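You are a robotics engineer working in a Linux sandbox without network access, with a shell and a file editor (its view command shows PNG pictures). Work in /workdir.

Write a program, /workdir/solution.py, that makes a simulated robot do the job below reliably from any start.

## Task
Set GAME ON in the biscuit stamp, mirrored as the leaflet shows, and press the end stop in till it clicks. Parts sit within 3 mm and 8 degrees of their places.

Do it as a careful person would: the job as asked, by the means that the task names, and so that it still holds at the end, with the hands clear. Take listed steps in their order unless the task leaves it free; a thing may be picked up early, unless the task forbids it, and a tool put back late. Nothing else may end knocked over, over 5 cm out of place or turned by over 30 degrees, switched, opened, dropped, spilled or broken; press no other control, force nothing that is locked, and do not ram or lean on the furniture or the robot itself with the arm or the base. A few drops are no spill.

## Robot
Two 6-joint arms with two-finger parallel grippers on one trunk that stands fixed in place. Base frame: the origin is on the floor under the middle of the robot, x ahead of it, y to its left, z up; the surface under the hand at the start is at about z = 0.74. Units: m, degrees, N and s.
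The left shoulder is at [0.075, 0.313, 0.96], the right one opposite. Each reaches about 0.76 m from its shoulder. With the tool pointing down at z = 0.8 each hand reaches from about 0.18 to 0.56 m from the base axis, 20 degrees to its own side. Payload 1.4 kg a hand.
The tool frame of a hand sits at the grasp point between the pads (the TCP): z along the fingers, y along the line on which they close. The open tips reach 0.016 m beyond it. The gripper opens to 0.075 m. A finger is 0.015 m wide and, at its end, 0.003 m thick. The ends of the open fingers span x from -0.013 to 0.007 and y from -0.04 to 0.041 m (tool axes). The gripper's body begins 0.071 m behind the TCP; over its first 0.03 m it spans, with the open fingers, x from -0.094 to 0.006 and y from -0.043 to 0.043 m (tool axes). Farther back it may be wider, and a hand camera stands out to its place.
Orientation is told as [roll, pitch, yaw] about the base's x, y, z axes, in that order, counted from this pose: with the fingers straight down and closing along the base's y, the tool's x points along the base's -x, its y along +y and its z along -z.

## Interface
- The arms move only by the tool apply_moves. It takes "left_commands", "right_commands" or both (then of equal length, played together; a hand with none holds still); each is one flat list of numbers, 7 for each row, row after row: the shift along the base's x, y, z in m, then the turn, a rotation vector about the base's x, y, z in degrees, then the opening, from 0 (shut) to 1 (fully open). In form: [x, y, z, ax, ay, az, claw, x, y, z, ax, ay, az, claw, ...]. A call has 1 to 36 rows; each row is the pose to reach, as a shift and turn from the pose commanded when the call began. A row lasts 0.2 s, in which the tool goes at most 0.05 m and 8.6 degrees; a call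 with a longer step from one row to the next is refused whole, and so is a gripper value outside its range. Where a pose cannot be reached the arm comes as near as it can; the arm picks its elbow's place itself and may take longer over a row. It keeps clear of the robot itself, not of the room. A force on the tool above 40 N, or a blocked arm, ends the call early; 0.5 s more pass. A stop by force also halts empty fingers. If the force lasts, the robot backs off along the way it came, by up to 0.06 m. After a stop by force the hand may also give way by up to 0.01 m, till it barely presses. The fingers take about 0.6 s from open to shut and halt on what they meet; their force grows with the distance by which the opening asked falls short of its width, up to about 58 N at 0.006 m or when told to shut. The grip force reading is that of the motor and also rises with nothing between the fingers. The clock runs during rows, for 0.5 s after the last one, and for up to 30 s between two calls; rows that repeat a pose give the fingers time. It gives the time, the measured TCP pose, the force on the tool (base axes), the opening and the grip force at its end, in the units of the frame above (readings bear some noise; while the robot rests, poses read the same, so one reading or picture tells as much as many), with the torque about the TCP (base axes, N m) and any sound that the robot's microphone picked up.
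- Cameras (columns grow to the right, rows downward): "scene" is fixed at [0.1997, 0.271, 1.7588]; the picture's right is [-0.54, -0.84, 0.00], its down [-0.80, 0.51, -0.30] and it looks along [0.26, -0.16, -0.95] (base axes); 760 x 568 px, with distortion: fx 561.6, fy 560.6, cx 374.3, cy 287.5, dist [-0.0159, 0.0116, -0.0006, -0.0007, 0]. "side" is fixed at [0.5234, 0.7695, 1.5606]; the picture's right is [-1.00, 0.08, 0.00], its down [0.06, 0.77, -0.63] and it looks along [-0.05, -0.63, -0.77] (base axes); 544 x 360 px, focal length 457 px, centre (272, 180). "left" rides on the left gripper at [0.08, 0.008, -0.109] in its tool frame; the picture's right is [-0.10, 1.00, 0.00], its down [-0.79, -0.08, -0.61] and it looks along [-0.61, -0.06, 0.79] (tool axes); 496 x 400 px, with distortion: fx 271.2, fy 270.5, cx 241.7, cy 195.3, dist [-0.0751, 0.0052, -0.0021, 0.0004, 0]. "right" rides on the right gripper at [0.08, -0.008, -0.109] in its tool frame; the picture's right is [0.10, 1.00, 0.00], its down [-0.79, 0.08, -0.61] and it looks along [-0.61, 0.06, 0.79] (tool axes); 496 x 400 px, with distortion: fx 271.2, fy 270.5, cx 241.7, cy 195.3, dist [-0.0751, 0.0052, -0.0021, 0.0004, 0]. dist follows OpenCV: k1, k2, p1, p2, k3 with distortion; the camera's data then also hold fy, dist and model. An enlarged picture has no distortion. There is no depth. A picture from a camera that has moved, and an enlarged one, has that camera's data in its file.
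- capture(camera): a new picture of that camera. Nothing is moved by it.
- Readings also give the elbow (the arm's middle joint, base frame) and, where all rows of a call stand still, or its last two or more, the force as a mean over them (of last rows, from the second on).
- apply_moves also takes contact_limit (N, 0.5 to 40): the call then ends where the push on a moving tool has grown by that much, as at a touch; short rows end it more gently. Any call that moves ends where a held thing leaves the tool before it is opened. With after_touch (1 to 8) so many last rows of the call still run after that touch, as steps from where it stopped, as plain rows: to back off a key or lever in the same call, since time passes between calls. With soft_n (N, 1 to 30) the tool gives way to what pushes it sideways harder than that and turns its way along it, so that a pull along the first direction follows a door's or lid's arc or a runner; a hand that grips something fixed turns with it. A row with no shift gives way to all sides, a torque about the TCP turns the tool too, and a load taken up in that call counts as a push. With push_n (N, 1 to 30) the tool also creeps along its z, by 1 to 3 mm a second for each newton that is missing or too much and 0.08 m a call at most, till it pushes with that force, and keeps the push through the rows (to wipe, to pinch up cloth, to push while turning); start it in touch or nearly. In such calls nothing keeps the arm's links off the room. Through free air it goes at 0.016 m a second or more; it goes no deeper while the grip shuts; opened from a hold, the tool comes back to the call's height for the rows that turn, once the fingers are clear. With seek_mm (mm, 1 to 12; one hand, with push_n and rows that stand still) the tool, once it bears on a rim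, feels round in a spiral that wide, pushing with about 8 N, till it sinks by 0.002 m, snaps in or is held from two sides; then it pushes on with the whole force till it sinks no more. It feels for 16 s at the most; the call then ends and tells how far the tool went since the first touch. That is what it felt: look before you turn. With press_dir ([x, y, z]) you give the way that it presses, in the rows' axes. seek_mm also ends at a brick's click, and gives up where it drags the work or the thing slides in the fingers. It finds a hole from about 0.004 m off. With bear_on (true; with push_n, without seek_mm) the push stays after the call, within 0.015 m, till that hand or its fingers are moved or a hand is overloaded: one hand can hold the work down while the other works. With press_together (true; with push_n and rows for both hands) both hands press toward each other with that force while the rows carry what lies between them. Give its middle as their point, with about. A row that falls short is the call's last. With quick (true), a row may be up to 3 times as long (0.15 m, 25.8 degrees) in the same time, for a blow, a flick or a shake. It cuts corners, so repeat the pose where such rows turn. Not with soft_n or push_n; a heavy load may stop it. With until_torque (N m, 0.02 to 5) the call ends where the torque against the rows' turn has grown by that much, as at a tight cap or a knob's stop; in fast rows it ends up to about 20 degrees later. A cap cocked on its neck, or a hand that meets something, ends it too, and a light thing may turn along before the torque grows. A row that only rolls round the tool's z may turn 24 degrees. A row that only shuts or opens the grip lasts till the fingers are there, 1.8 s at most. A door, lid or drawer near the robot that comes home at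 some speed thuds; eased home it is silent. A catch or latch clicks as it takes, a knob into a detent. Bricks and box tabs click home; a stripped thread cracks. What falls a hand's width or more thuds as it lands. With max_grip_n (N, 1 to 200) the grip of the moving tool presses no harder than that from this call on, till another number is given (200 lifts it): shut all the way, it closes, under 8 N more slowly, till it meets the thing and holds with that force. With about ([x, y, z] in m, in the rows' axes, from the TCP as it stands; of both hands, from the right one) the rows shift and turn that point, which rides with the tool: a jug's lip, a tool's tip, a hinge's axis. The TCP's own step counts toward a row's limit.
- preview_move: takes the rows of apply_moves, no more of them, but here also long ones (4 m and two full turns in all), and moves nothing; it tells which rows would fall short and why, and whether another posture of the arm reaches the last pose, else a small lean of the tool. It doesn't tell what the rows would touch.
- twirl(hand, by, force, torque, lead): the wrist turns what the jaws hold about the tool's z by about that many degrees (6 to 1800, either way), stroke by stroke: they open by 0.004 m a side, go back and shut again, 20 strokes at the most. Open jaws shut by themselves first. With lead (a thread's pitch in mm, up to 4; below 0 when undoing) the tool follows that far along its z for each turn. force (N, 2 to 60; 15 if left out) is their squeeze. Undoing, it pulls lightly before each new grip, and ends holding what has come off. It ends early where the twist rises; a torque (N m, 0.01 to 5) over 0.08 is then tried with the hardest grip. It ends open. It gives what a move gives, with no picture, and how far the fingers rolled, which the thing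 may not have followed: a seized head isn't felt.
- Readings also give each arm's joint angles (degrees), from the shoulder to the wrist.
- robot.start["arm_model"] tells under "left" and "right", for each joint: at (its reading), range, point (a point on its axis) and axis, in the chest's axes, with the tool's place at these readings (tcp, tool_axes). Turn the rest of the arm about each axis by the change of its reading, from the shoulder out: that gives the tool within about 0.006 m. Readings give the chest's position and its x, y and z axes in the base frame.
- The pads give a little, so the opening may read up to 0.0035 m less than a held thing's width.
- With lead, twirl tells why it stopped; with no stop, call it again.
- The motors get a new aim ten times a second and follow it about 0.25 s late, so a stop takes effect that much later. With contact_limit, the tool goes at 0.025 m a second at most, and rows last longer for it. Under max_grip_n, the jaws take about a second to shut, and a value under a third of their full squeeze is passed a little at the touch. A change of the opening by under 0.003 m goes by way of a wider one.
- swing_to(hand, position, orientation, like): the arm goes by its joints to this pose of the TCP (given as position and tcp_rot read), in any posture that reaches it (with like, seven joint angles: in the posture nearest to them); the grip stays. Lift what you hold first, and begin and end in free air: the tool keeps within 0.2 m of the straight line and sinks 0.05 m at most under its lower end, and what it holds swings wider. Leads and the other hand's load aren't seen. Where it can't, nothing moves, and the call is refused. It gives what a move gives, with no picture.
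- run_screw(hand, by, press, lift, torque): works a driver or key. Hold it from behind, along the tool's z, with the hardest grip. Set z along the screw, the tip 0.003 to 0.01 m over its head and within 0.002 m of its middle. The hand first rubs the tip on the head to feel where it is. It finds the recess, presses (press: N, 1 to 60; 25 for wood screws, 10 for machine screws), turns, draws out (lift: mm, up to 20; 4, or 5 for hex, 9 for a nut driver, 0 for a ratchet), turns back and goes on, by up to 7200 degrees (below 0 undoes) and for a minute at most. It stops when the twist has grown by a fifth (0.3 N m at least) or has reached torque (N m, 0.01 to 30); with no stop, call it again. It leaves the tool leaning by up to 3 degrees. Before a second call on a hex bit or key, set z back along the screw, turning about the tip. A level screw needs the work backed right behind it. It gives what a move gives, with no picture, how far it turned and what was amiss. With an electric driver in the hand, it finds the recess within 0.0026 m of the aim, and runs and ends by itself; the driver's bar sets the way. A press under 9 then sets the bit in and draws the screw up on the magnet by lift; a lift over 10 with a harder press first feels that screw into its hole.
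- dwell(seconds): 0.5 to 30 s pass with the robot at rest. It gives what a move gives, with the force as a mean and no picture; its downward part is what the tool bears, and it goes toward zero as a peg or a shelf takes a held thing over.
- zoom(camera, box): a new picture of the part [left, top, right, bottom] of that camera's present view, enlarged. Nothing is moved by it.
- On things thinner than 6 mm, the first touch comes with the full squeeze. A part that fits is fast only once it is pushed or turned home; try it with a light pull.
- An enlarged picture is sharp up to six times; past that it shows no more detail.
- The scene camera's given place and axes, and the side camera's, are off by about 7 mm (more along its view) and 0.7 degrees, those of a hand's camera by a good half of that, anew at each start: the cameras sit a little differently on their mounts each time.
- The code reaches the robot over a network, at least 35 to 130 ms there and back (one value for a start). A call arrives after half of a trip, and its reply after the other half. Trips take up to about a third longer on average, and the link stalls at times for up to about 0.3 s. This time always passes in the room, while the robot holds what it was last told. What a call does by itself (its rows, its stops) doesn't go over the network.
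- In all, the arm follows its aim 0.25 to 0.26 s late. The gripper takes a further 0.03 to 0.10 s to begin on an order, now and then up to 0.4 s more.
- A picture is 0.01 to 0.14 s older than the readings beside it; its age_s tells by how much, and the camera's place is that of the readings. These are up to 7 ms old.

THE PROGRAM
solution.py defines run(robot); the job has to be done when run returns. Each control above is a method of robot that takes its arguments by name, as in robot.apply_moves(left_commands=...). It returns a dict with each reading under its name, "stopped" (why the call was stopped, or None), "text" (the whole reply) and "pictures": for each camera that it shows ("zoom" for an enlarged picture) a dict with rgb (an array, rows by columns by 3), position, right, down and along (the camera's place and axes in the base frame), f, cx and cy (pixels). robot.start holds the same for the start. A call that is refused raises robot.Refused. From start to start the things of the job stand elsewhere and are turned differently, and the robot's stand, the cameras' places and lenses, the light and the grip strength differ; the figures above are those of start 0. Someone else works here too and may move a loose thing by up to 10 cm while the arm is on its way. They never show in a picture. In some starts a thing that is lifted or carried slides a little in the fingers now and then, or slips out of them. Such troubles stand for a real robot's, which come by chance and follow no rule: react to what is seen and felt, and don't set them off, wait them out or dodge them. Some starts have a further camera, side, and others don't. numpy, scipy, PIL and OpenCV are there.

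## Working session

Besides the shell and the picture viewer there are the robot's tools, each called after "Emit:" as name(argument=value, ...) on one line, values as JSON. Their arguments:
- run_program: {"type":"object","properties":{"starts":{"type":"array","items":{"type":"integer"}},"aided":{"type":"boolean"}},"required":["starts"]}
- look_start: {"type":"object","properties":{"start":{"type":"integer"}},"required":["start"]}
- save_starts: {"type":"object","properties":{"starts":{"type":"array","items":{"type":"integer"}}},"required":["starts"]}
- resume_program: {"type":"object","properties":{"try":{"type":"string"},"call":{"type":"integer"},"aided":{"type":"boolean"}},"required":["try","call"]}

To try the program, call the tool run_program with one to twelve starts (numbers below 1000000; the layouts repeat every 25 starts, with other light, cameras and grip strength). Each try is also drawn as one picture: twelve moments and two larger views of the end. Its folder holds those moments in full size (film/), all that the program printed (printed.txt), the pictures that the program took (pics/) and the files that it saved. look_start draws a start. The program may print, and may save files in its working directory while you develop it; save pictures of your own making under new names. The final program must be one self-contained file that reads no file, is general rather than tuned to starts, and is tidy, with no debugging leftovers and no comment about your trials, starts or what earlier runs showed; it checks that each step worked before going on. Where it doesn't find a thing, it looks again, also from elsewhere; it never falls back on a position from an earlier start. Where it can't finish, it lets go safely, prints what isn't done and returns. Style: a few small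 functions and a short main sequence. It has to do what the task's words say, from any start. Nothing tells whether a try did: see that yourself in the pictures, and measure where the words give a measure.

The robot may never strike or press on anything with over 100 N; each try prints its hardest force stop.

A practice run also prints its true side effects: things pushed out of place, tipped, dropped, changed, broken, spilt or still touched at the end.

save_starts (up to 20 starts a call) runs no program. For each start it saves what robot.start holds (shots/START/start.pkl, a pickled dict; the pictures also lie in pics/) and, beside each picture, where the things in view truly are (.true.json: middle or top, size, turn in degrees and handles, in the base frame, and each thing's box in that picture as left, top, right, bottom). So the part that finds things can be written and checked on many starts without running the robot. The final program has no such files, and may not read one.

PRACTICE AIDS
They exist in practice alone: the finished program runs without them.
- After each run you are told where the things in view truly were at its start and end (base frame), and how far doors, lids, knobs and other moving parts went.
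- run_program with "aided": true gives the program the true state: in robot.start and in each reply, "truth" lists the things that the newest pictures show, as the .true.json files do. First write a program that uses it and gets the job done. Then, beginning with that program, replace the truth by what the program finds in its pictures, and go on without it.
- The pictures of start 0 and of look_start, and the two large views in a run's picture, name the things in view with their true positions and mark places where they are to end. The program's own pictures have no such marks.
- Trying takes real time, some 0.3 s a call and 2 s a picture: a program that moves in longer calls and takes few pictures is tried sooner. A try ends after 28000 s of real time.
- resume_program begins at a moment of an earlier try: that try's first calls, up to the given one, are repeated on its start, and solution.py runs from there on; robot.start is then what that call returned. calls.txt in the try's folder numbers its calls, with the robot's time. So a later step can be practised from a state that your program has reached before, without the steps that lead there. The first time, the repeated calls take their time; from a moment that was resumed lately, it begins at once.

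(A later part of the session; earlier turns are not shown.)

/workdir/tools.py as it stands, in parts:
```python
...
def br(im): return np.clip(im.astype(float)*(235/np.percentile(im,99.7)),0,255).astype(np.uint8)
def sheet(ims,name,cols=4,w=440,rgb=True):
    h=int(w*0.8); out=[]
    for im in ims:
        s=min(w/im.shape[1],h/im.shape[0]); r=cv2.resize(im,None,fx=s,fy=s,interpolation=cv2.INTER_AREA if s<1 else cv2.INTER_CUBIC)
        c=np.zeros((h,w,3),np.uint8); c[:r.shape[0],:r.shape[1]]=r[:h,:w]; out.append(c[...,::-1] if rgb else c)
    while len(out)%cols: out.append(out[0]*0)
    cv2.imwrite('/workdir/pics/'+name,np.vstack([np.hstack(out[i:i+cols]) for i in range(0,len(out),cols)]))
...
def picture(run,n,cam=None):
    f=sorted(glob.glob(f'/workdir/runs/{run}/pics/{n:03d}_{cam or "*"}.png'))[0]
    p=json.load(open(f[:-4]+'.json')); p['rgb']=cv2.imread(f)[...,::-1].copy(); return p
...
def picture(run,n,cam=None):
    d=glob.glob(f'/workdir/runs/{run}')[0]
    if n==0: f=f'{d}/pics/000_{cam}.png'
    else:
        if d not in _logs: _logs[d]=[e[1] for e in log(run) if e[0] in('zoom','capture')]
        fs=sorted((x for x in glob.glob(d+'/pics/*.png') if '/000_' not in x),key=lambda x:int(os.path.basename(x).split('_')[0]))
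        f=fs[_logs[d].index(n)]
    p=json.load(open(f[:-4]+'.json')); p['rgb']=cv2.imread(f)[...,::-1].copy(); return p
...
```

```bash
cd /workdir; cat src/arm.py src/dev.py; cat tools.py
```

```text
import itertools
import re

import cv2
import numpy as np
from scipy.linalg import eigvalsh
from scipy.spatial import ConvexHull

MM, DEG = 0.001, np.pi / 180
X, Y, Z = np.eye(3)
DOWN = np.diag([-1.0, 1.0, -1.0])


def turn(vector):
    return cv2.Rodrigues(np.asarray(vector, float))[0]


def turn_vector(R):
    return cv2.Rodrigues(np.ascontiguousarray(R))[0].ravel()


def pose(R=np.eye(3), p=(0, 0, 0)):
    T = np.eye(4)
    T[:3, :3], T[:3, 3] = R, p
    return T


def inv(T):
    return pose(T[:3, :3].T, -T[:3, :3].T @ T[:3, 3])


def apply(T, points):
    return np.asarray(points) @ T[:3, :3].T + T[:3, 3]


def moved(T, step):
    """T shifted by step[:3] and turned about its own origin by step[3:], in base axes."""
    return pose(turn(step[3:]) @ T[:3, :3], T[:3, 3] + step[:3])


def raised(T, height):
    return pose(T[:3, :3], T[:3, 3] + height * Z)


def difference(goal, T):
    return np.r_[goal[:3, 3] - T[:3, 3], turn_vector(goal[:3, :3] @ T[:3, :3].T)]


def norm(v):
    return float(np.linalg.norm(v))


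def first(option):
    return option[0]


class Setback(Exception):
    """A step did not work as meant."""


class Arm:
    """One arm: its kinematics, and moves that allow for the friction in its joints."""
    SHOULDER, UPPER, FORE = np.array([0.02, 0, 0.96]), np.array([0, 0, 0.264]), np.array([0.245, 0, 0.06])
    WRIST, TOOL = np.array([0, 0, -0.074]), np.array([-0.0439, 0, -0.1663])
    LOW = np.array([-100, -60, -60, -172, -80, -112]) * DEG
    HIGH = np.array([100, 112, 80, -6, 80, 112]) * DEG
    REST = np.array([25, -28, 48, -20, 0, 90]) * DEG
    SCATTER = np.array([0.08, 0.12, 0.2, 0.12, 0.1, 0.12]) * DEG
    SPAN = 0.075

    def __init__(self, robot, hand):
        self.robot, self.hand = robot, hand
        self.side = 1 if hand == "left" else -1
        self.base = np.array([0.06, 0.3 * self.side, 0])
        self.band = np.array([[0.38, 1.15, 0.65, 0.7, 0.6, 0.58], [0.38, 1.55, 1.0, 0.7, 0.6, 0.58]]) * DEG
        self.opening, self.halted, self.heard = 1.0, False, set()
        self.read(robot.start)
        self.aim = self.q.copy()
        self.way = np.zeros(6)

    def frames(self, q):
        R, p, axes, points = np.eye(3), self.base, [], []
        links = (self.SHOULDER, self.UPPER, self.FORE, self.WRIST, 0 * Z, self.TOOL)
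        for angle, axis, link in zip(q, (Z, Y, Y, Y, X, Z), links):
            axes.append(R @ axis)
            points.append(p)
            R = R @ turn(axis * angle)
            p = p + R @ link
        return pose(R @ DOWN, p), np.array(axes), np.array(points)

    def forward(self, q):
        return self.frames(q)[0]

    def inverse(self, T, margin=0.0):
        """The joint angles for a tool pose, or None if it is out of reach."""
        R = T[:3, :3] @ DOWN
        wrist = T[:3, 3] - R @ self.TOOL - self.base
        heading = np.arctan2(wrist[1], wrist[0])
        back = turn(-heading * Z)
        R = back @ R
        pitch = np.arctan2(R[0, 2], R[2, 2])
        reach = back @ wrist - turn(pitch * Y) @ self.WRIST - self.SHOULDER
        a, b, c = norm(self.UPPER), norm(self.FORE), norm(reach)
        if not abs(a - b) < c < a + b:
            return None
        bend = np.arccos((c * c - a * a - b * b) / (2 * a * b))
        shoulder = np.arctan2(reach[0], reach[2]) - np.arctan2(b * np.sin(bend), a + b * np.cos(bend))
        elbow = bend - np.arctan2(self.FORE[0], self.FORE[2])
        q = np.array([heading, shoulder, elbow, pitch - shoulder - elbow,
                      -np.arcsin(np.clip(R[1, 2], -1, 1)), np.arctan2(R[1, 0], R[1, 1])])
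        return q if np.all(q > self.LOW + margin) and np.all(q < self.HIGH - margin) else None

    def read(self, reply):
        get = lambda name: reply[f"{self.hand}_{name}"]
        roll, pitch, yaw = np.array(get("tcp_rot")) * DEG
        self.T = pose(turn(yaw * Z) @ turn(pitch * Y) @ turn(roll * X) @ DOWN, get("position"))
        q = (np.delete(get("joint angles"), 2) - [0, 0, 90, 90, 90, 0]) * DEG
        self.q = q * [-self.side, 1, 1, 1, self.side, self.side]
        self.T = pose(self.forward(self.q)[:3, :3], self.T[:3, 3])
        self.gap, self.force = get("finger_gap"), np.array(get("contact_force"))
        self.heard |= set(re.findall(r"\w+", str(reply.get("heard", ""))))
        self.reply = reply

    def send(self, aims, opening=None, **options):
        """Plays joint aims, one for each row."""
        self.opening = self.opening if opening is None else opening
        for row in range(0, len(aims), 36):
            begin, part = self.forward(self.aim), aims[row:row + 36]
            steps = [difference(self.forward(q), begin) for q in part]
            rows = [float(v) for s in steps for v in (*s[:3], *s[3:] / DEG, self.opening)]
            self.read(self.robot.apply_moves(**{f"{self.hand}_commands": rows}, **options))
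            self.aim = part[-1].copy()
            note("aim", self.hand, self.aim.copy(), self.q.copy(), len(part))  # dbg
            if self.reply["stopped"] or "out of reach" in self.reply["text"]:
                self.halt()
                raise Setback(f"the {self.hand} arm stopped: {self.reply['stopped'] or 'a pose is out of reach'}")

    def halt(self):
        """Notes that the robot's aim is no longer the one that was sent."""
        self.aim, self.way, self.halted = self.q.copy(), np.zeros(6), True

    def load(self, q):
        """How much each joint's friction band has grown: the shoulder's does with the reach."""
        return np.array([1, 0.25 + 2 * norm((self.frames(q)[2][3] - self.base)[:2]), 1, 1, 1, 1])

    def follow(self, path, lead=0.85, pace=1.0, opening=None, rest=2, **options):
        """Goes through joint positions, with each aim ahead by its joint's friction band."""
        start, at, aim, aims = self.q.copy(), self.q, self.aim, []
        slack, way = self.aim - self.q, self.way.copy()
        for q in path:
            going = np.abs(q - at) > 0.02 * DEG
            sign = np.sign(q - at)
            band = np.where(sign > 0, self.band[0], self.band[1]) * self.load(q) * lead
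            onward = (sign == way) & (slack * sign > 0.5 * band) & (slack * sign < 2 * band)
            slack = np.where(going & ~onward, sign * band, slack)
            way = np.where(going, sign, way)
            step = difference(self.forward(q + slack), self.forward(aim))
            count = int(max(norm(step[:3]) / 0.035, np.abs(q + slack - aim).sum() / (9 * DEG),
                            norm(step[3:]) / (7 * DEG)) / pace) + 1
            aims += list(np.linspace(aim, q + slack, count + 1)[1:])
            at, aim = q, q + slack
        self.send(aims + [aim] * rest, opening, **options)
        self.way = way

    def learn(self, before):
        travel, slack = self.q - before, (self.aim - self.q) / self.load(self.q)
        for j in np.flatnonzero((np.abs(travel) > 0.25 * DEG) & (np.sign(travel) == self.way)):
            band = self.band[0 if travel[j] > 0 else 1]
            band[j] += 0.35 * np.clip(slack[j] * self.way[j] - band[j], -0.5 * DEG, 0.5 * DEG)

    def correction(self, error, weights, point):
        """The joint step that best removes a weighted error at a point, leaving joints at rest where that is surer."""
        _, axes, joints = self.frames(self.q)
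        J = np.vstack([np.cross(axes, point - joints).T, axes.T]) * weights[:, None]
        best = (error @ error, np.zeros(6))
        for chosen in itertools.product((False, True), repeat=6):
            chosen, step = np.array(chosen), np.zeros(6)
            if chosen.any():
                step[chosen] = np.linalg.lstsq(J[:, chosen], error, rcond=None)[0]
                scatter = np.where(np.sign(step) == self.way, 1, 1.7) * self.SCATTER * chosen
                cost = norm(error - J @ step) ** 2 + np.sum((J * scatter) ** 2)
                best = min(best, (cost, step), key=first)
        return best[1]

    def settle(self, goal, across, height, angle, tries, about=np.eye(4)):
        """Works the tool toward a pose, till a point that rides with it is within these bounds."""
        weights = 1 / np.array([across, across, height, angle, angle, angle])
        for _ in range(tries):
            error = difference(goal @ about, self.T @ about) * weights
            before, step = self.q.copy(), self.correction(error, weights, (self.T @ about)[:3, 3])
            if max(norm(error[:2]), abs(error[2]), norm(error[3:])) < 1 or not step.any():
                return
            self.follow([self.q + step])
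            self.learn(before)

    def line(self, *goals, stride=0.02, **options):
        """Takes the TCP along straight lines through these poses."""
        path, before = [], self.q.copy()
        for goal in goals:
            begin, end = path[-1] if path else before, self.inverse(goal, -4 * DEG)
            if end is None:
                raise Setback("a pose is out of reach")
            at = self.forward(begin)[:3, 3] if path else self.T[:3, 3]
            count = int(max(norm(goal[:3, 3] - at) / stride, np.abs(end - begin).max() / (6 * DEG))) + 1
            for share in np.arange(1, count + 1) / count:
                between = begin + share * (end - begin)
                q = self.inverse(pose(self.forward(between)[:3, :3], at + share * (goal[:3, 3] - at)), -4 * DEG)
                path.append(between if q is None else q)
        self.follow(path, **options)
        self.learn(before)

    def grip(self, gap, **options):
        self.send([self.aim] * 2, gap / self.SPAN, **options)

    def press(self, force):
        """Bears straight down from where the tool stands."""
        self.send([self.aim] * 10, push_n=force, press_dir=[0, 0, -1])
        self.halt()

    def swing(self, position):
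        """Goes to a pose with the fingers straight down, after which the aim is known."""
        self.read(self.robot.swing_to(hand=self.hand, position=list(position), orientation=[0, 0, 0]))
        self.aim, self.way, self.halted = self.inverse(pose(DOWN, position)), np.zeros(6), False
        self.send([self.aim] * 2)

    def park(self):
        """Rises and draws back, out of the cameras' way."""
        if self.halted:
            self.line(raised(self.T, 0.05))
            self.swing((0.3, 0.27 * self.side, 0.89))
        rest = self.forward(self.REST * [self.side, 1, 1, 1, 1, self.side])
        if norm(difference(rest, self.T)[:3]) > 0.03:
            self.line(raised(self.T, max(0.83 - self.T[2, 3], 0)), rest, stride=0.03, rest=0)


import pickle, time
LOG = []
_run = run


def note(*a):
    LOG.append(("note", a))


class _Proxy:
    def __init__(s, r):
        s.r, s.start, s.Refused, s.n = r, r.start, r.Refused, 0
        LOG.append(("start", 0, {}, s.strip(r.start)))

    def strip(s, rep):
        out = dict(rep)
        out["pictures"] = {c: {k: v for k, v in p.items() if k != "rgb"} for c, p in (rep.get("pictures") or {}).items()}
        return out

    def __getattr__(s, n):
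        def f(**k):
            s.n += 1
            rep = getattr(s.r, n)(**k)
            LOG.append((n, s.n, k, s.strip(rep)))
            return rep
        return f


def run(robot):
    try:
        _run(_Proxy(robot))
    finally:
        pickle.dump(LOG, open("log.pkl", "wb"))
import cv2, numpy as np, pickle
def br(im): return np.clip(im.astype(float)*(235/np.percentile(im,99.7)),0,255).astype(np.uint8)
def sheet(ims,name,cols=4,w=440,rgb=True):
    h=int(w*0.8); out=[]
    for im in ims:
        s=min(w/im.shape[1],h/im.shape[0]); r=cv2.resize(im,None,fx=s,fy=s,interpolation=cv2.INTER_AREA if s<1 else cv2.INTER_CUBIC)
        c=np.zeros((h,w,3),np.uint8); c[:r.shape[0],:r.shape[1]]=r[:h,:w]; out.append(c[...,::-1] if rgb else c)
    while len(out)%cols: out.append(out[0]*0)
    cv2.imwrite('/workdir/pics/'+name,np.vstack([np.hstack(out[i:i+cols]) for i in range(0,len(out),cols)]))
def lib(*names):
    g={}
    exec(compile(''.join(open(f'/workdir/src/{n}.py').read() for n in names),'lib','exec'),g)
    return g
NAMES={'purple letter tile':'N','blue letter tile':'O','blank tile':'blank','green letter tile':'E','pink letter tile':'M','orange letter tile':'A','red letter tile':'G','end stop':'stop','biscuit stamp':'stamp'}
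def overlay(g,view,items,crop=True,k=3):
    im=cv2.resize(br(view.rgb),None,fx=k,fy=k,interpolation=cv2.INTER_CUBIC); allp=[]
    for parts,T,others in items:
        P,ac,inner,_=g['visible_edges'](view,parts,T,others)
        if not len(P): continue
        uv=(view.project(g['apply'](T,P))+.5)*k-.5; allp.append(uv)
        for (u,v),i in zip(uv,inner): cv2.circle(im,(int(round(u)),int(round(v))),2,(255,0,0) if i else (0,255,255),-1)
    if crop and allp:
        a=np.vstack(allp); lo=np.maximum(a.min(0)-40,0).astype(int); hi=(a.max(0)+40).astype(int); im=im[lo[1]:hi[1],lo[0]:hi[0]]
    return im
np.set_printoptions(precision=2,suppress=True,linewidth=220)
import json,glob,os
def picture(run,n,cam=None):
    f=sorted(glob.glob(f'/workdir/runs/{run}/pics/{n:03d}_{cam or "*"}.png'))[0]
    p=json.load(open(f[:-4]+'.json')); p['rgb']=cv2.imread(f)[...,::-1].copy(); return p
def log(run): return pickle.load(open(glob.glob(f'/workdir/runs/{run}')[0]+'/log.pkl','rb'))
def full():
    g=lib('arm','vis','see','plan','job'); g['note']=lambda *a:None; return g
_logs={}
def picture(run,n,cam=None):
    d=glob.glob(f'/workdir/runs/{run}')[0]
    if n==0: f=f'{d}/pics/000_{cam}.png'
    else:
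        if d not in _logs: _logs[d]=[e[1] for e in log(run) if e[0] in('zoom','capture')]
        fs=sorted((x for x in glob.glob(d+'/pics/*.png') if '/000_' not in x),key=lambda x:int(os.path.basename(x).split('_')[0]))
        f=fs[_logs[d].index(n)]
    p=json.load(open(f[:-4]+'.json')); p['rgb']=cv2.imread(f)[...,::-1].copy(); return p
def sub(f,a,b):
    f='/workdir/src/'+f+'.py'; s=open(f).read(); assert s.count(a)==1,(f,a,s.count(a)); open(f,'w').write(s.replace(a,b))
class Fake:
    def __init__(s,run):
        s.run=run; s.L=log(run); s.start=dict(s.L[0][3]); s.start['pictures']={c:picture(run,0,c) for c in s.start['pictures']}
    def zoom(s,**k): return {'pictures':{'zoom':picture(s.run,s.n)}}
    def capture(s,camera): return {'pictures':{camera:picture(s.run,s.n)}}
class Replay:
    """job state of a logged run: at(n) gives (arm, view) for picture call n"""
    def __init__(s,g,run):
        s.g=g; s.r=Fake(run); s.job=g['Job'](s.r); n=0
        for e in s.r.L:
            if e[0]=='zoom': n=e[1]
            if e[0]=='note' and e[1][0]=='calibrate' and e[1][2]>0.52:
                arm=s.sync(n); s.job.eyes[arm].calibrate()
    def sync(s,n):
        last=[e for e in s.r.L if e[0] in('apply_moves','swing_to','dwell') and e[1]<n][-1]
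        for a in s.job.arms: a.read(last[3])
        s.r.n=n; cam=[e for e in s.r.L if e[0] in('zoom','capture') and e[1]==n][0][2]['camera']
        return {a.hand:a for a in s.job.arms}.get(cam)
    def at(s,n):
        arm=s.sync(n); return arm,s.job.eyes[arm].zoom(np.eye(3))
    def notes(s,n=None,kind=None):
        k=0;out=[]
        for e in s.r.L:
            if e[0]!='note': k=e[1]
            elif (n is None or k==n) and (kind is None or e[1][0]==kind): out.append((k,*e[1]))
        return out
def metpic(g,view,parts,T,others,k=4,crop=None):
    P,ac,inner,paint=g['visible_edges'](view,parts,T,others); MM=0.001
    scale=view.f/np.median(g['apply'](g['inv'](view.T)@T,P)[:,2])*MM; b=view.project(g['apply'](T,P))
    off,clear=g['edge_offsets'](view,b,ac,inner,paint,max(3,int(round(0.6*scale)))); met=(np.abs(off)<3*max(.4,.12*scale))&(clear>.2)
    im=cv2.resize(br(view.rgb),None,fx=k,fy=k,interpolation=cv2.INTER_CUBIC); uv=(b+.5)*k-.5
    for (u,v),m,c in zip(uv,met,clear): cv2.circle(im,(int(round(u)),int(round(v))),2,(0,200,0) if m else (255,0,0) if c<=.2 else (0,0,255),-1)
    a=uv if crop is None else (view.project(g['apply'](T,crop))+.5)*k
    lo=np.maximum(a.min(0)-30,0).astype(int); hi=(a.max(0)+30).astype(int); return im[lo[1]:hi[1],lo[0]:hi[0]]
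def truths(run,lo,hi,names):
    last=None
    for e in log(run):
        if e[0] in('zoom','capture') and lo<=e[1]<=hi:
            s=' '.join('%s %s %.0f/%.0f z0=%.0f'%(NAMES[t['name']],(np.array(t['centre'])*1000).round().astype(int),t['yaw'],t['tilt'],t['foot_top_z'][0]*1000) for t in e[3].get('truth',[]) if NAMES.get(t['name']) in names)
            if s and s!=last: print('  truth',e[1],s); last=s
```

```bash
cd /workdir; cat src/vis.py; cat lg.py b1.py v3.py
```

```text
# ---------------------------------------------------------------- shapes (in mm)

class Part:
    """A convex piece of one paint."""

    def __init__(self, corners, paint):
        hull = ConvexHull(np.array(corners, float) * MM)
        self.corners, self.paint = hull.points[hull.vertices], paint
        self.planes = np.unique(hull.equations.round(7), axis=0)
        edges = [hull.points[np.delete(facet, k)] for i, facet in enumerate(hull.simplices)
                 for k, other in enumerate(hull.neighbors[i])
                 if other > i and hull.equations[i, :3] @ hull.equations[other, :3] < 0.99]
        counts = [int(norm(b - a) / (2 * MM if norm(b - a) > 0.05 else 0.8 * MM)) for a, b in edges]
        self.marks = np.array([(a + (b - a) * (i + 0.5) / count, (b - a) / norm(b - a))
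                               for (a, b), count in zip(edges, counts) for i in range(count)])

    def hit(self, origin, rays):
        """Distances along the rays to this piece (inf at a miss) and how much it faces up there."""
        slope = self.planes[:, :3] @ rays.T + 1e-12
        reach = -(self.planes[:, :3] @ origin + self.planes[:, 3])[:, None] / slope
        entry = np.where(slope < 0, reach, -np.inf)
        near, far = entry.max(0), np.where(slope > 0, reach, np.inf).min(0)
        return np.where((near <= far) & (near > 0), near, np.inf), self.planes[entry.argmax(0), 2]


def box(xs, ys, zs, paint, bevel=0.0):
    corners = np.array(list(itertools.product(xs, ys, zs)), float)
    inward = np.sign(corners.mean(0) - corners) * bevel
    return Part(np.vstack([corners + inward * (1 - axis) for axis in (X, Y, Z)]), paint)


def prism(outline, span, axis, paint):
    return Part([np.insert(np.array(corner, float), axis, end) for corner in outline for end in span], paint)


GLYPHS = {"N": "10001 11001 11001 10101 10011 10011 10001", "O": "01110 10001 10001 10001 10001 10001 01110",
          "E": "11111 10000 10000 11110 10000 10000 11111", "M": "10001 11011 10101 10101 10001 10001 10001",
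          "A": "01110 10001 10001 11111 10001 10001 10001", "G": "01110 10001 10000 10111 10001 10001 01111"}


def tile_shape(name):
    """A tile or the end stop; a letter is mirrored, with its head toward y."""
    if name == "stop":
        return [box((-12, 12), (-15, 15), (0, 7), name, 1), box((-12, 12), (-8.9, 8.9), (5, 18), name, 1)]
    foot = [(a * x, b * y) for a in (-1, 1) for b in (-1, 1) for x, y in ((10, 13.8), (8.8, 15))]
    parts = [prism(foot, (0, 2.6), 2, name), box((-10, 10), (-11, 11), (2.6, 18), name, 0.5)]
    for row, dots in enumerate(GLYPHS.get(name, "").split()):
        for run in re.finditer("1+", dots):
            parts.append(box((2.5 - np.array(run.span())) * 3, (np.array([3.5, 2.5]) - row) * 2.71, (18, 21), "letter"))
    return parts


def stamp_shape():
    """The stamp, with its bay toward x."""
    parts = [box((-100, 100), (-26, 26), (0, 14), "wood", 1.5), box((-89, 89), (-20.65, 20.65), (14, 17), "white"),
             prism([(84, 17), (89, 17), (89, 24.4), (85.8, 24.4), (84, 22.6)], (-20.65, 20.65), 1, "white")]
    for s in (-1, 1):
        bay_wall = np.array([(15.7, 17), (20.65, 17), (20.65, 24.4), (17.5, 24.4), (15.7, 22.6)]) * (s, 1)
        lip = np.array([(-84, 15.7), (57.8, 15.7), (57.8, 13.05), (53.8, 11.55), (-84, 11.55)]) * (1, s)
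        parts += [box((-84, 57.8), (s * 15.7, s * 20.65), (17, 24.4), "white"),
                  prism(bay_wall, (57.8, 84), 0, "white"), prism(lip, (21.5, 24.4), 2, "white")]
    return parts + [box((-89, -84), (-20.65, 20.65), (17, 32), "white")]


TIP = np.array([(6, 0, 16), (6, 2.3, 16), (6, 2.9, 15.4), (-4.7, 0, 16), (-4.7, 2.3, 16),
                (6, 0, -4), (6, 6.3, -4), (-25.3, 0, -4), (-25.3, 2, -4)])
SHANK = np.vstack([TIP[5:], [(6, 0, -50), (6, 24, -50), (-66, 0, -50), (-66, 6, -50)]])


def finger_shape(gap, pieces=(TIP, SHANK)):
    return [Part((piece + gap / MM / 2 * Y) * (1, s, 1), "finger") for piece in pieces for s in (-1, 1)]


ORDER = ("N", "O", "blank", "E", "M", "A", "G", "stop")
SHAPES = {name: tile_shape(name) for name in ORDER} | {"stamp": stamp_shape()}


# ---------------------------------------------------------------- pictures

HUES = {name: np.reshape(pale_and_deep, (2, 2)) for name, pale_and_deep in {
    "N": (0.2, -0.33, 0.42, -0.68), "O": (-0.3, -0.27, -0.65, -0.5), "E": (-0.38, 0.47, -0.85, 0.95),
    "M": (0.5, -0.18, 0.88, -0.38), "A": (0.53, 0.55, 0.74, 1.6), "G": (0.8, 0.13, 1.4, 0.3),
    "stop": (0.16, 0.88, 0.23, 1.7), "teal": (-0.8, 0.04, -1.05, 0.05), "wood": (0.35, 0.4, 0.4, 0.5),
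    "table": (0.18, 0.39, 0.21, 0.45), "white": (0.02, 0.09, 0.03, 0.1)}.items()}
UNLIT = {"white": np.array([(0.02, 0.09), (0.08, 0.25)]), "wood": np.array([(0.18, 0.21), (0.4, 0.5)])}
DARK = ("blank", "finger")


def hue(rgb):
    """The ratios of red to green and of green to blue, for colours measured against the table's brightness."""
    logs = np.log(np.maximum(rgb, 0) + 0.04)
    return logs[..., :2] - logs[..., 1:]


def ramp(value, low, high):
    return np.clip((value - low) / (high - low), 0, 1)


def fill(image, pixels, value):
    cv2.fillConvexPoly(image, cv2.convexHull((pixels * 16).astype(np.int32)), value, shift=4)


class View:
    """A picture without distortion, scaled to the table's brightness, and the place of its camera."""

    def __init__(self, picture, T=None, wide=None):
        rgb, self.f, self.centre = picture["rgb"], picture["f"], np.array([picture["cx"], picture["cy"]]) - 0.5
        axes = np.array([picture[key] for key in ("right", "down", "along")]).T
        self.T = pose(turn(turn_vector(axes)), picture["position"]) if T is None else T
        if "dist" in picture:
            lens = lambda fy: np.array([[self.f, 0, self.centre[0]], [0, fy, self.centre[1]], [0, 0, 1]])
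            rgb = cv2.undistort(rgb, lens(picture["fy"]), np.array(picture["dist"], float), None, lens(self.f))
        rgb = cv2.GaussianBlur(rgb.astype(np.float32), (0, 0), 0.6)
        sample = rgb[::4, ::4].reshape(-1, 3)
        tints = hue(sample / max(np.percentile(sample, 70), 1)) - HUES["table"][0]
        table = np.linalg.norm(tints, axis=1) < 0.16
        if table.mean() > 0.1:
            self.cast, self.light = np.median(tints[table], axis=0), np.median(sample[table].mean(1))
        else:
            self.cast, self.light = (wide.cast, wide.light) if wide else (np.zeros(2), max(np.median(sample), 1))
        self.rgb = rgb / np.float32(self.light)

    def project(self, points):
        p = apply(inv(self.T), points)
        return self.centre + self.f * p[..., :2] / np.maximum(p[..., 2:], 0.02)

    def rays(self, pixels):
        flat = (np.asarray(pixels) - self.centre) / self.f
        return np.concatenate([flat, np.ones_like(flat[..., :1])], -1) @ self.T[:3, :3].T

    def on_level(self, points, height):
        """Where these points seem to lie on a level plane."""
        eye = self.T[:3, 3]
        return eye + (points - eye) * (height - eye[2]) / np.minimum(points[..., 2:] - eye[2], -MM)

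    def sample(self, pixels, hidden=()):
        """The colours at these pixels; nan outside the picture and behind the hidden shapes."""
        rgb, pixels = self.rgb.copy() if hidden else self.rgb, pixels.astype(np.float32)
        for part, T in placed(hidden):
            fill(rgb, self.project(apply(T, part.corners)), (np.nan,) * 3)
        return cv2.remap(rgb, pixels[..., 0], pixels[..., 1], cv2.INTER_LINEAR, borderValue=(np.nan,) * 3)

    def likeness(self, rgb, paint, lit=True):
        """From 0 to 1, how much these colours look like a paint. Unlit white takes some of the table's tint."""
        shade, tint = rgb.mean(-1), hue(rgb) - self.cast
        if paint in DARK:
            return np.nan_to_num(ramp(shade, 0.68, 0.36) * ramp(np.linalg.norm(tint - (0.05, 0.1), axis=-1), 0.5, 0.35))
        paint = "white" if paint == "letter" else paint
        away = {}
        for name, (pale, deep) in (HUES if lit else HUES | UNLIT).items():
            depth = np.clip((tint - pale) @ (deep - pale) / norm(deep - pale) ** 2, 0, 1)
            away[name] = np.linalg.norm(tint - pale - depth[..., None] * (deep - pale), axis=-1)
        lead = away.pop(paint) - np.min(list(away.values()), axis=0)
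        bright = ramp(shade, 0.45, 0.7) if paint == "white" and lit else 1
        return np.nan_to_num(ramp(lead, 0.08, -0.08) * bright)


# ---------------------------------------------------------------- fitting shapes to pictures

def placed(shapes):
    return [(part, T) for parts, T in shapes for part in parts]


def corners_of(parts):
    return np.vstack([part.corners for part in parts])


def search(view, parts, T, radius, yaws, grain, riders=(), hidden=()):
    """The best match near T of a shape and of what rides on it, by painted areas as seen on a level plane."""
    pieces = [(part.paint, apply(at, part.corners)) for part, at in placed([(parts, pose()), *riders])]
    corners = apply(T, corners_of(parts))
    middle = (corners.min(0) + corners.max(0)) / 2
    size, level = np.linalg.norm((corners - middle)[:, :2], axis=1).max(), middle[2] + 0.2 * np.ptp(corners[:, 2])
    slant = norm((view.T[:3, 3] - middle)[:2]) / (view.T[2, 3] - level)
    if T[:3, 2] @ (view.T[:3, 3] - middle) < 0:
        pieces.reverse()
    half, slack = int((size + 0.006 + 0.016 * min(abs(slant), 3)) / grain), int(radius / grain)
    steps = np.arange(-half - slack, half + slack + 1) * grain
    grid = np.stack([*np.meshgrid(middle[0] + steps, middle[1] + steps), np.full((len(steps),) * 2, level)], -1)
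    rgb = view.sample(view.project(grid), hidden)
    paints = list(dict.fromkeys(paint for paint, _ in pieces))
    masks = [view.likeness(rgb, paint).astype(np.float32) for paint in paints]
    weights = np.array([1 if any(part.paint == paint for part in parts) else 0.5 for paint in paints])
    shown = np.isfinite(rgb[..., 0]).astype(np.float32)

    def mean_over(mask, area):
        total = lambda image: cv2.matchTemplate(image, area.astype(np.float32), cv2.TM_CCORR)
        return total(mask) / np.maximum(area.sum() if shown.all() else total(shown), 0.4 * area.sum() + 1)

    best = (-np.inf, T)
    for yaw in yaws:
        turned = pose(turn(yaw * Z), middle) @ pose(p=-middle) @ T
        drawn, scores = np.zeros((2 * half + 1,) * 2, np.uint8), []
        for paint, points in pieces:
            fill(drawn, (view.on_level(apply(turned, points), level) - middle)[:, :2] / grain + half, paints.index(paint) + 1)
        for k, mask in enumerate(masks):
            inside = drawn == k + 1
            near = cv2.distanceTransform((~inside).astype(np.uint8), cv2.DIST_L2, 3) * grain < 0.002 + 0.06 * size
            outside = (drawn > 0 if paints[k] == "letter" else near) & ~inside
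            scores.append(mean_over(mask, inside) - mean_over(mask, outside))
        areas = np.bincount(drawn.ravel(), minlength=len(masks) + 1)[1:]
        score = np.average(scores, axis=0, weights=weights * np.minimum(areas * (grain / 0.008) ** 2, 1) + 1e-6)
        _, top, _, at = cv2.minMaxLoc(score.astype(np.float32))
        if top > best[0]:
            best = (top, moved(turned, np.r_[(np.array(at) - slack) * grain, 0, 0, 0, 0]))
    return best


def first_hits(view, pieces, pixels):
    """For each pixel: how far off the first piece is, which one it is (-1 for none), and how much it faces up."""
    rays, count = view.rays(pixels), len(pixels)
    ranges, which, up = np.full(count, 9.0), np.full(count, -1), np.zeros(count)
    for k, (part, T) in enumerate(pieces):
        outline = view.project(apply(T, part.corners))
        near = np.flatnonzero(np.all((pixels > outline.min(0) - 1) & (pixels < outline.max(0) + 1), axis=1))
        distance, facing = part.hit(apply(inv(T), view.T[:3, 3]), rays[near] @ T[:3, :3])
        closer = distance < ranges[near]
        ranges[near[closer]], which[near[closer]], up[near[closer]] = distance[closer], k, facing[closer]
    return ranges, which, up


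def visible_edges(view, parts, T, others):
    """Points on the visible edges of a shape's main paint, the ways out across them, and which ones are inner edges.
    A tile's top shows no colour when it is seen at a glancing angle."""
    main = next(part.paint for part in parts if part.paint != "wood")
    points, along = np.vstack([part.marks for part in parts if part.paint != "wood"]).transpose(1, 0, 2)
    pixels = view.project(apply(T, points))
    across = (view.project(apply(T, points + along * MM)) - pixels)[:, ::-1] * (1, -1)
    across /= np.linalg.norm(across, axis=1)[:, None] + 1e-9
    depth = apply(inv(view.T) @ T, points)[:, 2]
    aside = across * (0.03 * MM * view.f / depth)[:, None]
    hits = first_hits(view, placed([(parts, T), *others]), np.vstack([pixels - aside, pixels + aside, pixels]))
    ranges, which, up = (values.reshape(3, -1) for values in hits)
    hidden = (which >= len(parts)) & ((ranges < depth + 1 * MM) | (main == "white"))
    inside = np.all((pixels > 3) & (pixels < np.array(view.rgb.shape[1::-1]) - 4), axis=1) & (depth > 0.03)
    seen = inside & (ranges[2] > depth - 0.02 * MM) & ~hidden[0] & ~hidden[1]
    painted = np.isin(which[:2], [k for k, part in enumerate(parts) if part.paint == main])
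    if main == "white":
        (a, b), jump = painted, np.abs(ranges[0] - ranges[1]) > 2 * MM
        top_a = np.where(jump, ranges[0] < ranges[1], up[0] > up[1])
        inner = a & b & (jump | (np.abs(up[0] - up[1]) > 0.5)) & (np.where(top_a, up[0], up[1]) > 0.99)
        flip = np.where(inner, ~top_a, b)
    else:
        eye = apply(inv(T), view.T[:3, 3])
        a, b = painted & ~((up[:2] > 0.3) & (eye[2] - points[:, 2] < 0.33 * norm(eye)))
        inner, flip = (a != b) & painted.all(0), b
    keep = seen & ((a != b) | inner)
    return points[keep], np.where(flip[:, None], -across, across)[keep], inner[keep], main


def edge_offsets(view, pixels, across, inner, paint, reach):
    """How far across each point the picture's edge lies, in pixels, and how clear it is."""
    steps = np.arange(-reach - 3, reach + 4)
    sideways = across[:, ::-1] * (1, -1)
    lines = pixels[:, None] + steps[:, None] * across[:, None]
    rgb = sum(view.sample(lines + k * sideways[:, None]) for k in (-1, 0, 1)) / 3
    like, shade = view.likeness(rgb, paint), np.nan_to_num(rgb.mean(2))
    change = np.nan_to_num(rgb[:, 2:-4] - rgb[:, 4:-2])
    if paint in DARK:
        gate = ramp(like[:, :-6], 0, 0.6) * ramp(shade[:, 6:] / (shade[:, :-6] + 0.02), 1.1, 1.5)
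        gate *= np.maximum(ramp(shade[:, 6:], 0.34, 0.46), inner[:, None])
    elif paint == "white":
        either = view.likeness(rgb, paint, lit=False)
        gate = np.where(inner[:, None], like[:, :-6] * either[:, 6:] * (change.sum(2) > 0),
                        np.clip(either[:, :-6] - either[:, 6:] * ramp(shade[:, 6:], 0.3, 0.45), 0, 1))
    else:
        gate = np.clip(like[:, :-6] - like[:, 6:] * ~inner[:, None], 0, 1)
    strength = np.linalg.norm(change, axis=2)
    peak = np.zeros_like(gate, bool)
    peak[:, 1:-1] = (strength[:, 1:-1] >= strength[:, :-2]) & (strength[:, 1:-1] > strength[:, 2:])
    contrast = np.minimum(strength / (0.2 + 0.8 * shade[:, 3:-3]), 0.5)
    score = peak * gate * contrast * np.exp(-0.7 * (steps[3:-3] / reach) ** 2)
    k, every = np.clip(score.argmax(1), 1, 2 * reach - 1), np.arange(len(pixels))
    left, middle, right = (strength[every, k + i] for i in (-1, 0, 1))
    fraction = np.clip(0.5 * (right - left) / np.maximum(2 * middle - left - right, 1e-6), -0.5, 0.5)
    return k - reach + fraction, ramp(score[every, k], 0.04, 0.15)


def fit(view, parts, T, doubt, others=(), reaches=(3, 2, 1.2, 0.8, 0.6), prior=None):
    """Refines a pose by the shape's edges; doubt is its spread beforehand, reaches are how far to look, in mm.
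    Gives the share of the edges met, taken for the direction in which it is worst, and the pose."""
    prior = T if prior is None else prior
    known = np.diag(1 / np.square(doubt)) if np.ndim(doubt) == 1 else np.linalg.inv(doubt)
    for reach in reaches:
        points, across, inner, paint = visible_edges(view, parts, T, others)
        if len(points) < 12:
            return 0.0, prior
        scale = view.f / np.median(apply(inv(view.T) @ T, points)[:, 2]) * MM
        begin = view.project(apply(T, points))
        offset, clear = edge_offsets(view, begin, across, inner, paint, max(3, int(round(reach * scale))))
        clear *= ~inner | (reach < 2.5)
        measure = lambda at: np.sum((view.project(apply(at, points)) - begin) * across, axis=1)
        J = np.stack([measure(moved(T, step * 1e-5)) / 1e-5 for step in np.eye(6)], 1)
        floor = max(0.4, 0.12 * scale)
        for width in np.geomspace(max(reach * scale, 2 * floor), max(0.25 * reach * scale, floor), 6):
            miss = offset - measure(T)
            weight = clear / (1 + (miss / width) ** 2) ** 2 / (4 * floor) ** 2
            information = known + J.T @ (J * weight[:, None])
            T = moved(T, np.linalg.solve(information, J.T @ (weight * miss) + known @ difference(prior, T)))
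    met = (np.abs(offset - measure(T)) < 3 * floor) & (clear > 0.2)
    ways = J[:, :2] / (np.linalg.norm(J[:, :2], axis=1)[:, None] + 1e-9) * np.where(inner, 0.4, 1)[:, None]
    shares = eigvalsh(ways.T @ (ways * met[:, None]) + 4 * met.mean() * np.eye(2), ways.T @ ways + 4 * np.eye(2))
    return shares[0], T
from tools import *
import sys,glob
g=lib('arm'); MM,DEG=g['MM'],g['DEG']
def fmt(v):
    if isinstance(v,np.ndarray) and v.shape==(4,4):
        R=v[:3,:3]; return '<%.1f %.1f %.1f|%.1f %.1f %.1f>'%(*v[:3,3]*1000,np.arctan2(R[2,1],R[2,2])/DEG,-np.arcsin(R[2,0])/DEG,np.arctan2(R[1,0],R[0,0])/DEG)
    if isinstance(v,np.ndarray) and v.shape==(3,3): return 'R(tilt %.0f)'%(np.arccos(min(1,-v[2,2]))/DEG)
    if isinstance(v,np.ndarray): return '['+' '.join('%.1f'%x for x in v.ravel())+']'
    if isinstance(v,(float,np.floating)): return '%.2f'%v
    if isinstance(v,list): return '['+' '.join(fmt(x) for x in v)+']' if len(v)<5 and not any(isinstance(x,tuple) for x in v) else '[%d]'%len(v)
    return str(v)
if __name__=='__main__':
    L=pickle.load(open(glob.glob(f'runs/{sys.argv[1]}')[0]+'/log.pkl','rb'))
    lo,hi=(int(sys.argv[2]),int(sys.argv[3])) if len(sys.argv)>3 and sys.argv[2].isdigit() else (0,1e9)
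    only=[a for a in sys.argv[2:] if not a.isdigit()]
    n=0;last=-1
    for e in L:
        if e[0]!='note':
            n=e[1]
            if lo<=n<=hi and e[0] in('apply_moves','swing_to','dwell') and ('moves' in only or e[3].get('stopped') or 'heard' in e[3]):
                r=e[3]; h='left' if 'left_commands' in e[2] or e[2].get('hand')=='left' else 'right'; c=e[2].get(h+'_commands',[0]*7)
                print(f"   {n} {h[0]} t={r['t']:.0f} rows={len(c)//7} cmd={fmt(np.array(c[-7:-4])*1000)} p={fmt(np.array(r[h+'_position'])*1000)} F={fmt(np.array(r[h+'_contact_force']))} gap={r[h+'_finger_gap']*1000:.1f}",r.get('stopped') or '',r.get('heard',''))
        elif lo<=n<=hi and e[1][0]!='aim' and (not [o for o in only if o!='moves'] or e[1][0] in only): print(n,*[fmt(v) for v in e[1]])
from tools import *
import sys,time
from multiprocessing import Pool
g=full(); globals().update(g)
def job(run):
    R=Replay(g,run); out=[]; sv=R.notes(None,'survey'); seen=set()
    for x in R.notes(None,'tile'):
        n,cam,name,old,T0=x[0],*x[2:]; s=[v for v in sv if v[0]==n]
        if not s: continue
        stamp=s[0][3]; inch=over_channel(stamp,T0)
        if (name,inch) in seen: continue
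        seen.add((name,inch)); view=View(picture(run,n))
        done={o:slot(o) for o in ORDER[:ORDER.index(name)]}
        k=[e for e in R.notes(None,'stamp') if e[0]<=n and e[2]==cam][-1][0]
        sh,st=track_stamp(View(picture(run,k)),stamp,0.03,np.arange(-6,7,1.5)*DEG,FIXED_DOUBT,done)
        step=np.r_[view.T[:3,2]*(TABLE-st[2,3])/view.T[2,2],0,0,0]; view.T=moved(view.T,step); stamp=moved(st,step)
        others=[(SHAPES['stamp'],stamp)]+loaded(stamp,done); t=time.time()
        sc,T=match_tile(view,name,pose(np.eye(3),T0[:3,3]+(0.003,-0.002,0)),FIXED_DOUBT*(1,1,0.05 if inch else .2,1,1,1),others)
        f,Tf=match_fallen(view,name,view.on_level(T0[:3,3]+.014*Z,TABLE+.014)-.014*Z,stamp,others)
        out.append('%s%s %.1f/%.1f/%.1f%s'%(name,'*'*int(inch),old,sc,f,'' if norm(difference(T,T0)[:2])<.003 and abs(T[:3,0]@T0[:3,0])>.99 else '!!'))
    return run+' '+'  '.join(out)+' t=%.1f'%(time.time()-t)
if __name__=='__main__':
    for r in Pool(2).map(job,sys.argv[1:]): print(r)
from tools import *
import sys
g=full(); globals().update(g); ims=[]
for a in sys.argv[1:]:
    run,n=a.split(':'); n=int(n); R=Replay(g,run); L=R.r.L
    cap=[e[1] for e in L if e[0]=='capture' and e[1]<n][-1]
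    sv=[x for x in R.notes(None,'survey') if x[0]>=n][0]; name,stamp,tile=sv[2:5]
    wide=View(picture(run,cap)); view=View(picture(run,n),None,wide)
    # camera level shift
    cam=Camera(R.r,'scene'); 
    for x in R.notes(None,'stamp'):
        pass
    view.T=view.T.copy()
    zs=[x[0] for x in R.notes(None,'stamp') if x[0]<n][-1]
    v0=View(picture(run,zs),None,wide); s,T=track_stamp(v0,stamp,0.012,np.arange(-6,7,1.5)*DEG,FIXED_DOUBT,{})
    view.T[:3,3]+=stamp[:3,3]-T[:3,3]
    ims.append(overlay(g,view,[(SHAPES[name],tile,[(SHAPES['stamp'],stamp)])],crop=False,k=2))
sheet(ims,'a.png',2,900)
```

```bash
cd /workdir; export OMP_NUM_THREADS=1; ls runs | tail -30 | tr '\n' ' '; python3 lg.py 014_start59 170 200; python3 lg.py 014_start54 225 260; cat > w1.py <<'E'
from tools import *
ims=[br(picture('014_start59',183)['rgb']),br(picture('014_start54',251)['rgb'])]
sheet(ims,'a.png',2,900)
E
python3 w1.py
```

```text
010_start32 011_start25 011_start26 011_start30 011_start32 012_start25 012_start26 012_start27 012_start28 012_start29 012_start30 012_start31 012_start32 012_start33 012_start34 012_start35 012_start36 013_start10 014_start50 014_start51 014_start52 014_start53 014_start54 014_start55 014_start56 014_start57 014_start58 014_start59 014_start60 014_start61 170 see_stamp 0.94 <491.2 96.7 742.2|1.9 -0.1 -87.8>
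170 miss [-0.4 -1.2 2.0 -1.2 0.5 0.1] 5.46
173 see_stamp 0.81 <490.9 96.9 742.3|1.9 -0.1 -87.8>
173 miss [0.8 -0.0 2.0 -1.2 0.2 0.8] 5.49
176 see_stamp 0.72 <491.2 96.7 742.8|1.8 -0.0 -87.9>
176 miss [-0.3 0.1 -2.0 -0.5 0.4 -0.2] 1.50
182 stamp scene [0.92] [0.43]
183 tile scene blank 1.01 <496.3 34.8 757.1|0.1 -0.1 -88.9>
184 tile scene blank 0.68 <290.1 392.8 740.1|-0.0 -0.0 12.0>
185 tile scene blank 0.52 <276.8 -291.7 740.2|0.0 -0.1 109.6>
186 tile scene blank 0.40 <710.0 82.0 740.0|0.0 -0.0 0.0>
187 tile scene blank 0.40 <710.0 242.0 740.0|0.0 -0.0 0.0>
187 fallen scene blank 1.11 <483.7 32.7 779.7|107.2 -7.7 91.4>
187 fallen scene blank 0.70 <290.4 380.4 754.9|100.8 9.2 -172.3>
187 fallen scene blank 0.38 <275.8 -302.5 750.1|-133.3 79.0 -22.6>
187 fallen scene blank 0.42 <705.1 74.1 750.0|-0.4 86.8 100.2>
187 fallen scene blank 0.29 <702.0 245.0 757.7|168.9 -1.9 88.1>
187 survey blank <494.0 109.2 740.0|0.1 -0.1 -88.6> <483.7 32.7 779.7|107.2 -7.7 91.4> [24]
187 off blank [110.3 -12.1 22.6 -6.9 -139.8 -103.0]
187 plan blank 21.10 left <3.3 12.2 5.4|0.0 60.0 -105.0> -0.26 <350.0 -80.0 740.0|0.0 -0.0 0.0> False
190 see_tile blank 0.48 <490.5 26.5 769.7|107.3 -6.2 95.6> <18.9 12.8 78.2|-59.1 12.4 93.2> 0.64
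192 see_tile blank 0.62 <492.7 29.2 767.5|107.4 -5.8 95.0> <11.2 2.5 28.9|-60.0 12.1 97.9> 0.75
194 see_tile blank 0.52 <493.2 29.3 766.8|107.5 -5.6 94.3> <14.4 2.5 26.2|-59.2 12.4 98.0> 0.76
200 closing <12.2 1.0 15.7|-59.4 12.6 97.4> <11.0 -0.0 8.2|-59.1 13.0 97.6>
200 SETBACK blank the fingers did not get round it
226 closing <2.8 0.2 26.8|175.4 -0.3 -90.0> <2.4 0.0 27.2|175.0 -0.0 -90.0>
227 gap 19.80 20.00
229 see_held blank 0.80 <1.4 0.1 25.6|174.7 -0.0 -89.9> [-1.6 0.1 -1.2 -0.0 0.3 0.1]
231 see_stamp 0.90 <459.1 -54.7 738.4|-1.5 -0.7 -92.7>
233 see_stamp 0.90 <458.1 -52.7 739.0|-1.5 -0.6 -92.2>
233 see_held blank 0.76 <1.4 0.1 25.6|174.7 -0.0 -89.9> [0.0 0.0 -0.0 0.0 0.0 0.0]
233 miss [1.2 -1.0 17.0 -0.2 -0.2 -0.2] 20.51
238 see_stamp 0.91 <458.1 -51.9 739.0|-1.5 -0.4 -92.3>
238 see_held blank 0.77 <1.4 0.1 25.6|174.7 -0.0 -89.9> [0.0 0.0 -0.0 0.0 0.0 0.0]
238 miss [-0.2 0.9 8.1 -0.3 -0.2 0.2] 11.58
241 see_stamp 0.92 <458.2 -51.6 739.2|-1.5 -0.2 -92.3>
241 miss [-0.5 -0.2 5.8 -0.7 -0.2 -0.3] 9.25
244 see_stamp 0.94 <458.6 -51.6 740.3|-1.4 -0.2 -92.6>
244 miss [0.1 0.2 -3.1 -1.1 -0.4 0.7] 0.36
250 stamp scene [0.90] [0.46]
251 tile scene blank 1.14 <448.7 -139.0 756.9|-0.6 0.1 -93.3>
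252 tile scene blank 0.40 <698.0 -10.0 740.0|0.0 -0.0 0.0>
253 tile scene blank 0.42 <679.8 -164.7 739.9|0.0 -0.0 86.3>
254 tile scene blank 0.40 <454.0 -164.0 740.0|0.0 -0.0 0.0>
255 tile scene blank 0.53 <463.8 -337.9 742.1|-0.1 -0.1 82.5>
255 fallen scene blank 1.22 <451.1 -139.9 783.5|178.7 -3.3 87.0>
255 fallen scene blank 0.42 <686.9 -2.9 750.0|92.1 78.3 84.5>
255 fallen scene blank 0.30 <673.9 -171.1 755.2|105.5 -1.0 86.3>
255 fallen scene blank 0.25 <448.2 -167.8 750.0|-95.5 89.5 -5.3>
255 fallen scene blank 0.46 <464.2 -338.4 757.2|-178.9 -1.3 82.3>
255 survey blank <453.0 -64.2 740.0|-0.6 0.1 -93.0> <451.1 -139.9 783.5|178.7 -3.3 87.0> [25]
255 off blank [109.7 1.6 26.7 0.1 -176.7 -2.8]
255 plan blank 27.36 right <-7.9 -0.0 -0.1|0.0 30.0 0.0> 0.00 <310.0 -60.0 740.0|0.0 -0.0 100.0> False
257 see_tile blank 0.51 <452.9 -121.7 764.5|178.7 -3.3 87.6> <-25.8 -7.0 72.8|0.9 -29.6 -1.0> 0.67
259 see_tile blank 0.50 <453.8 -121.6 762.5|178.7 -3.2 87.7> <-6.9 1.1 23.6|-0.2 -30.2 -0.0> 0.57
```

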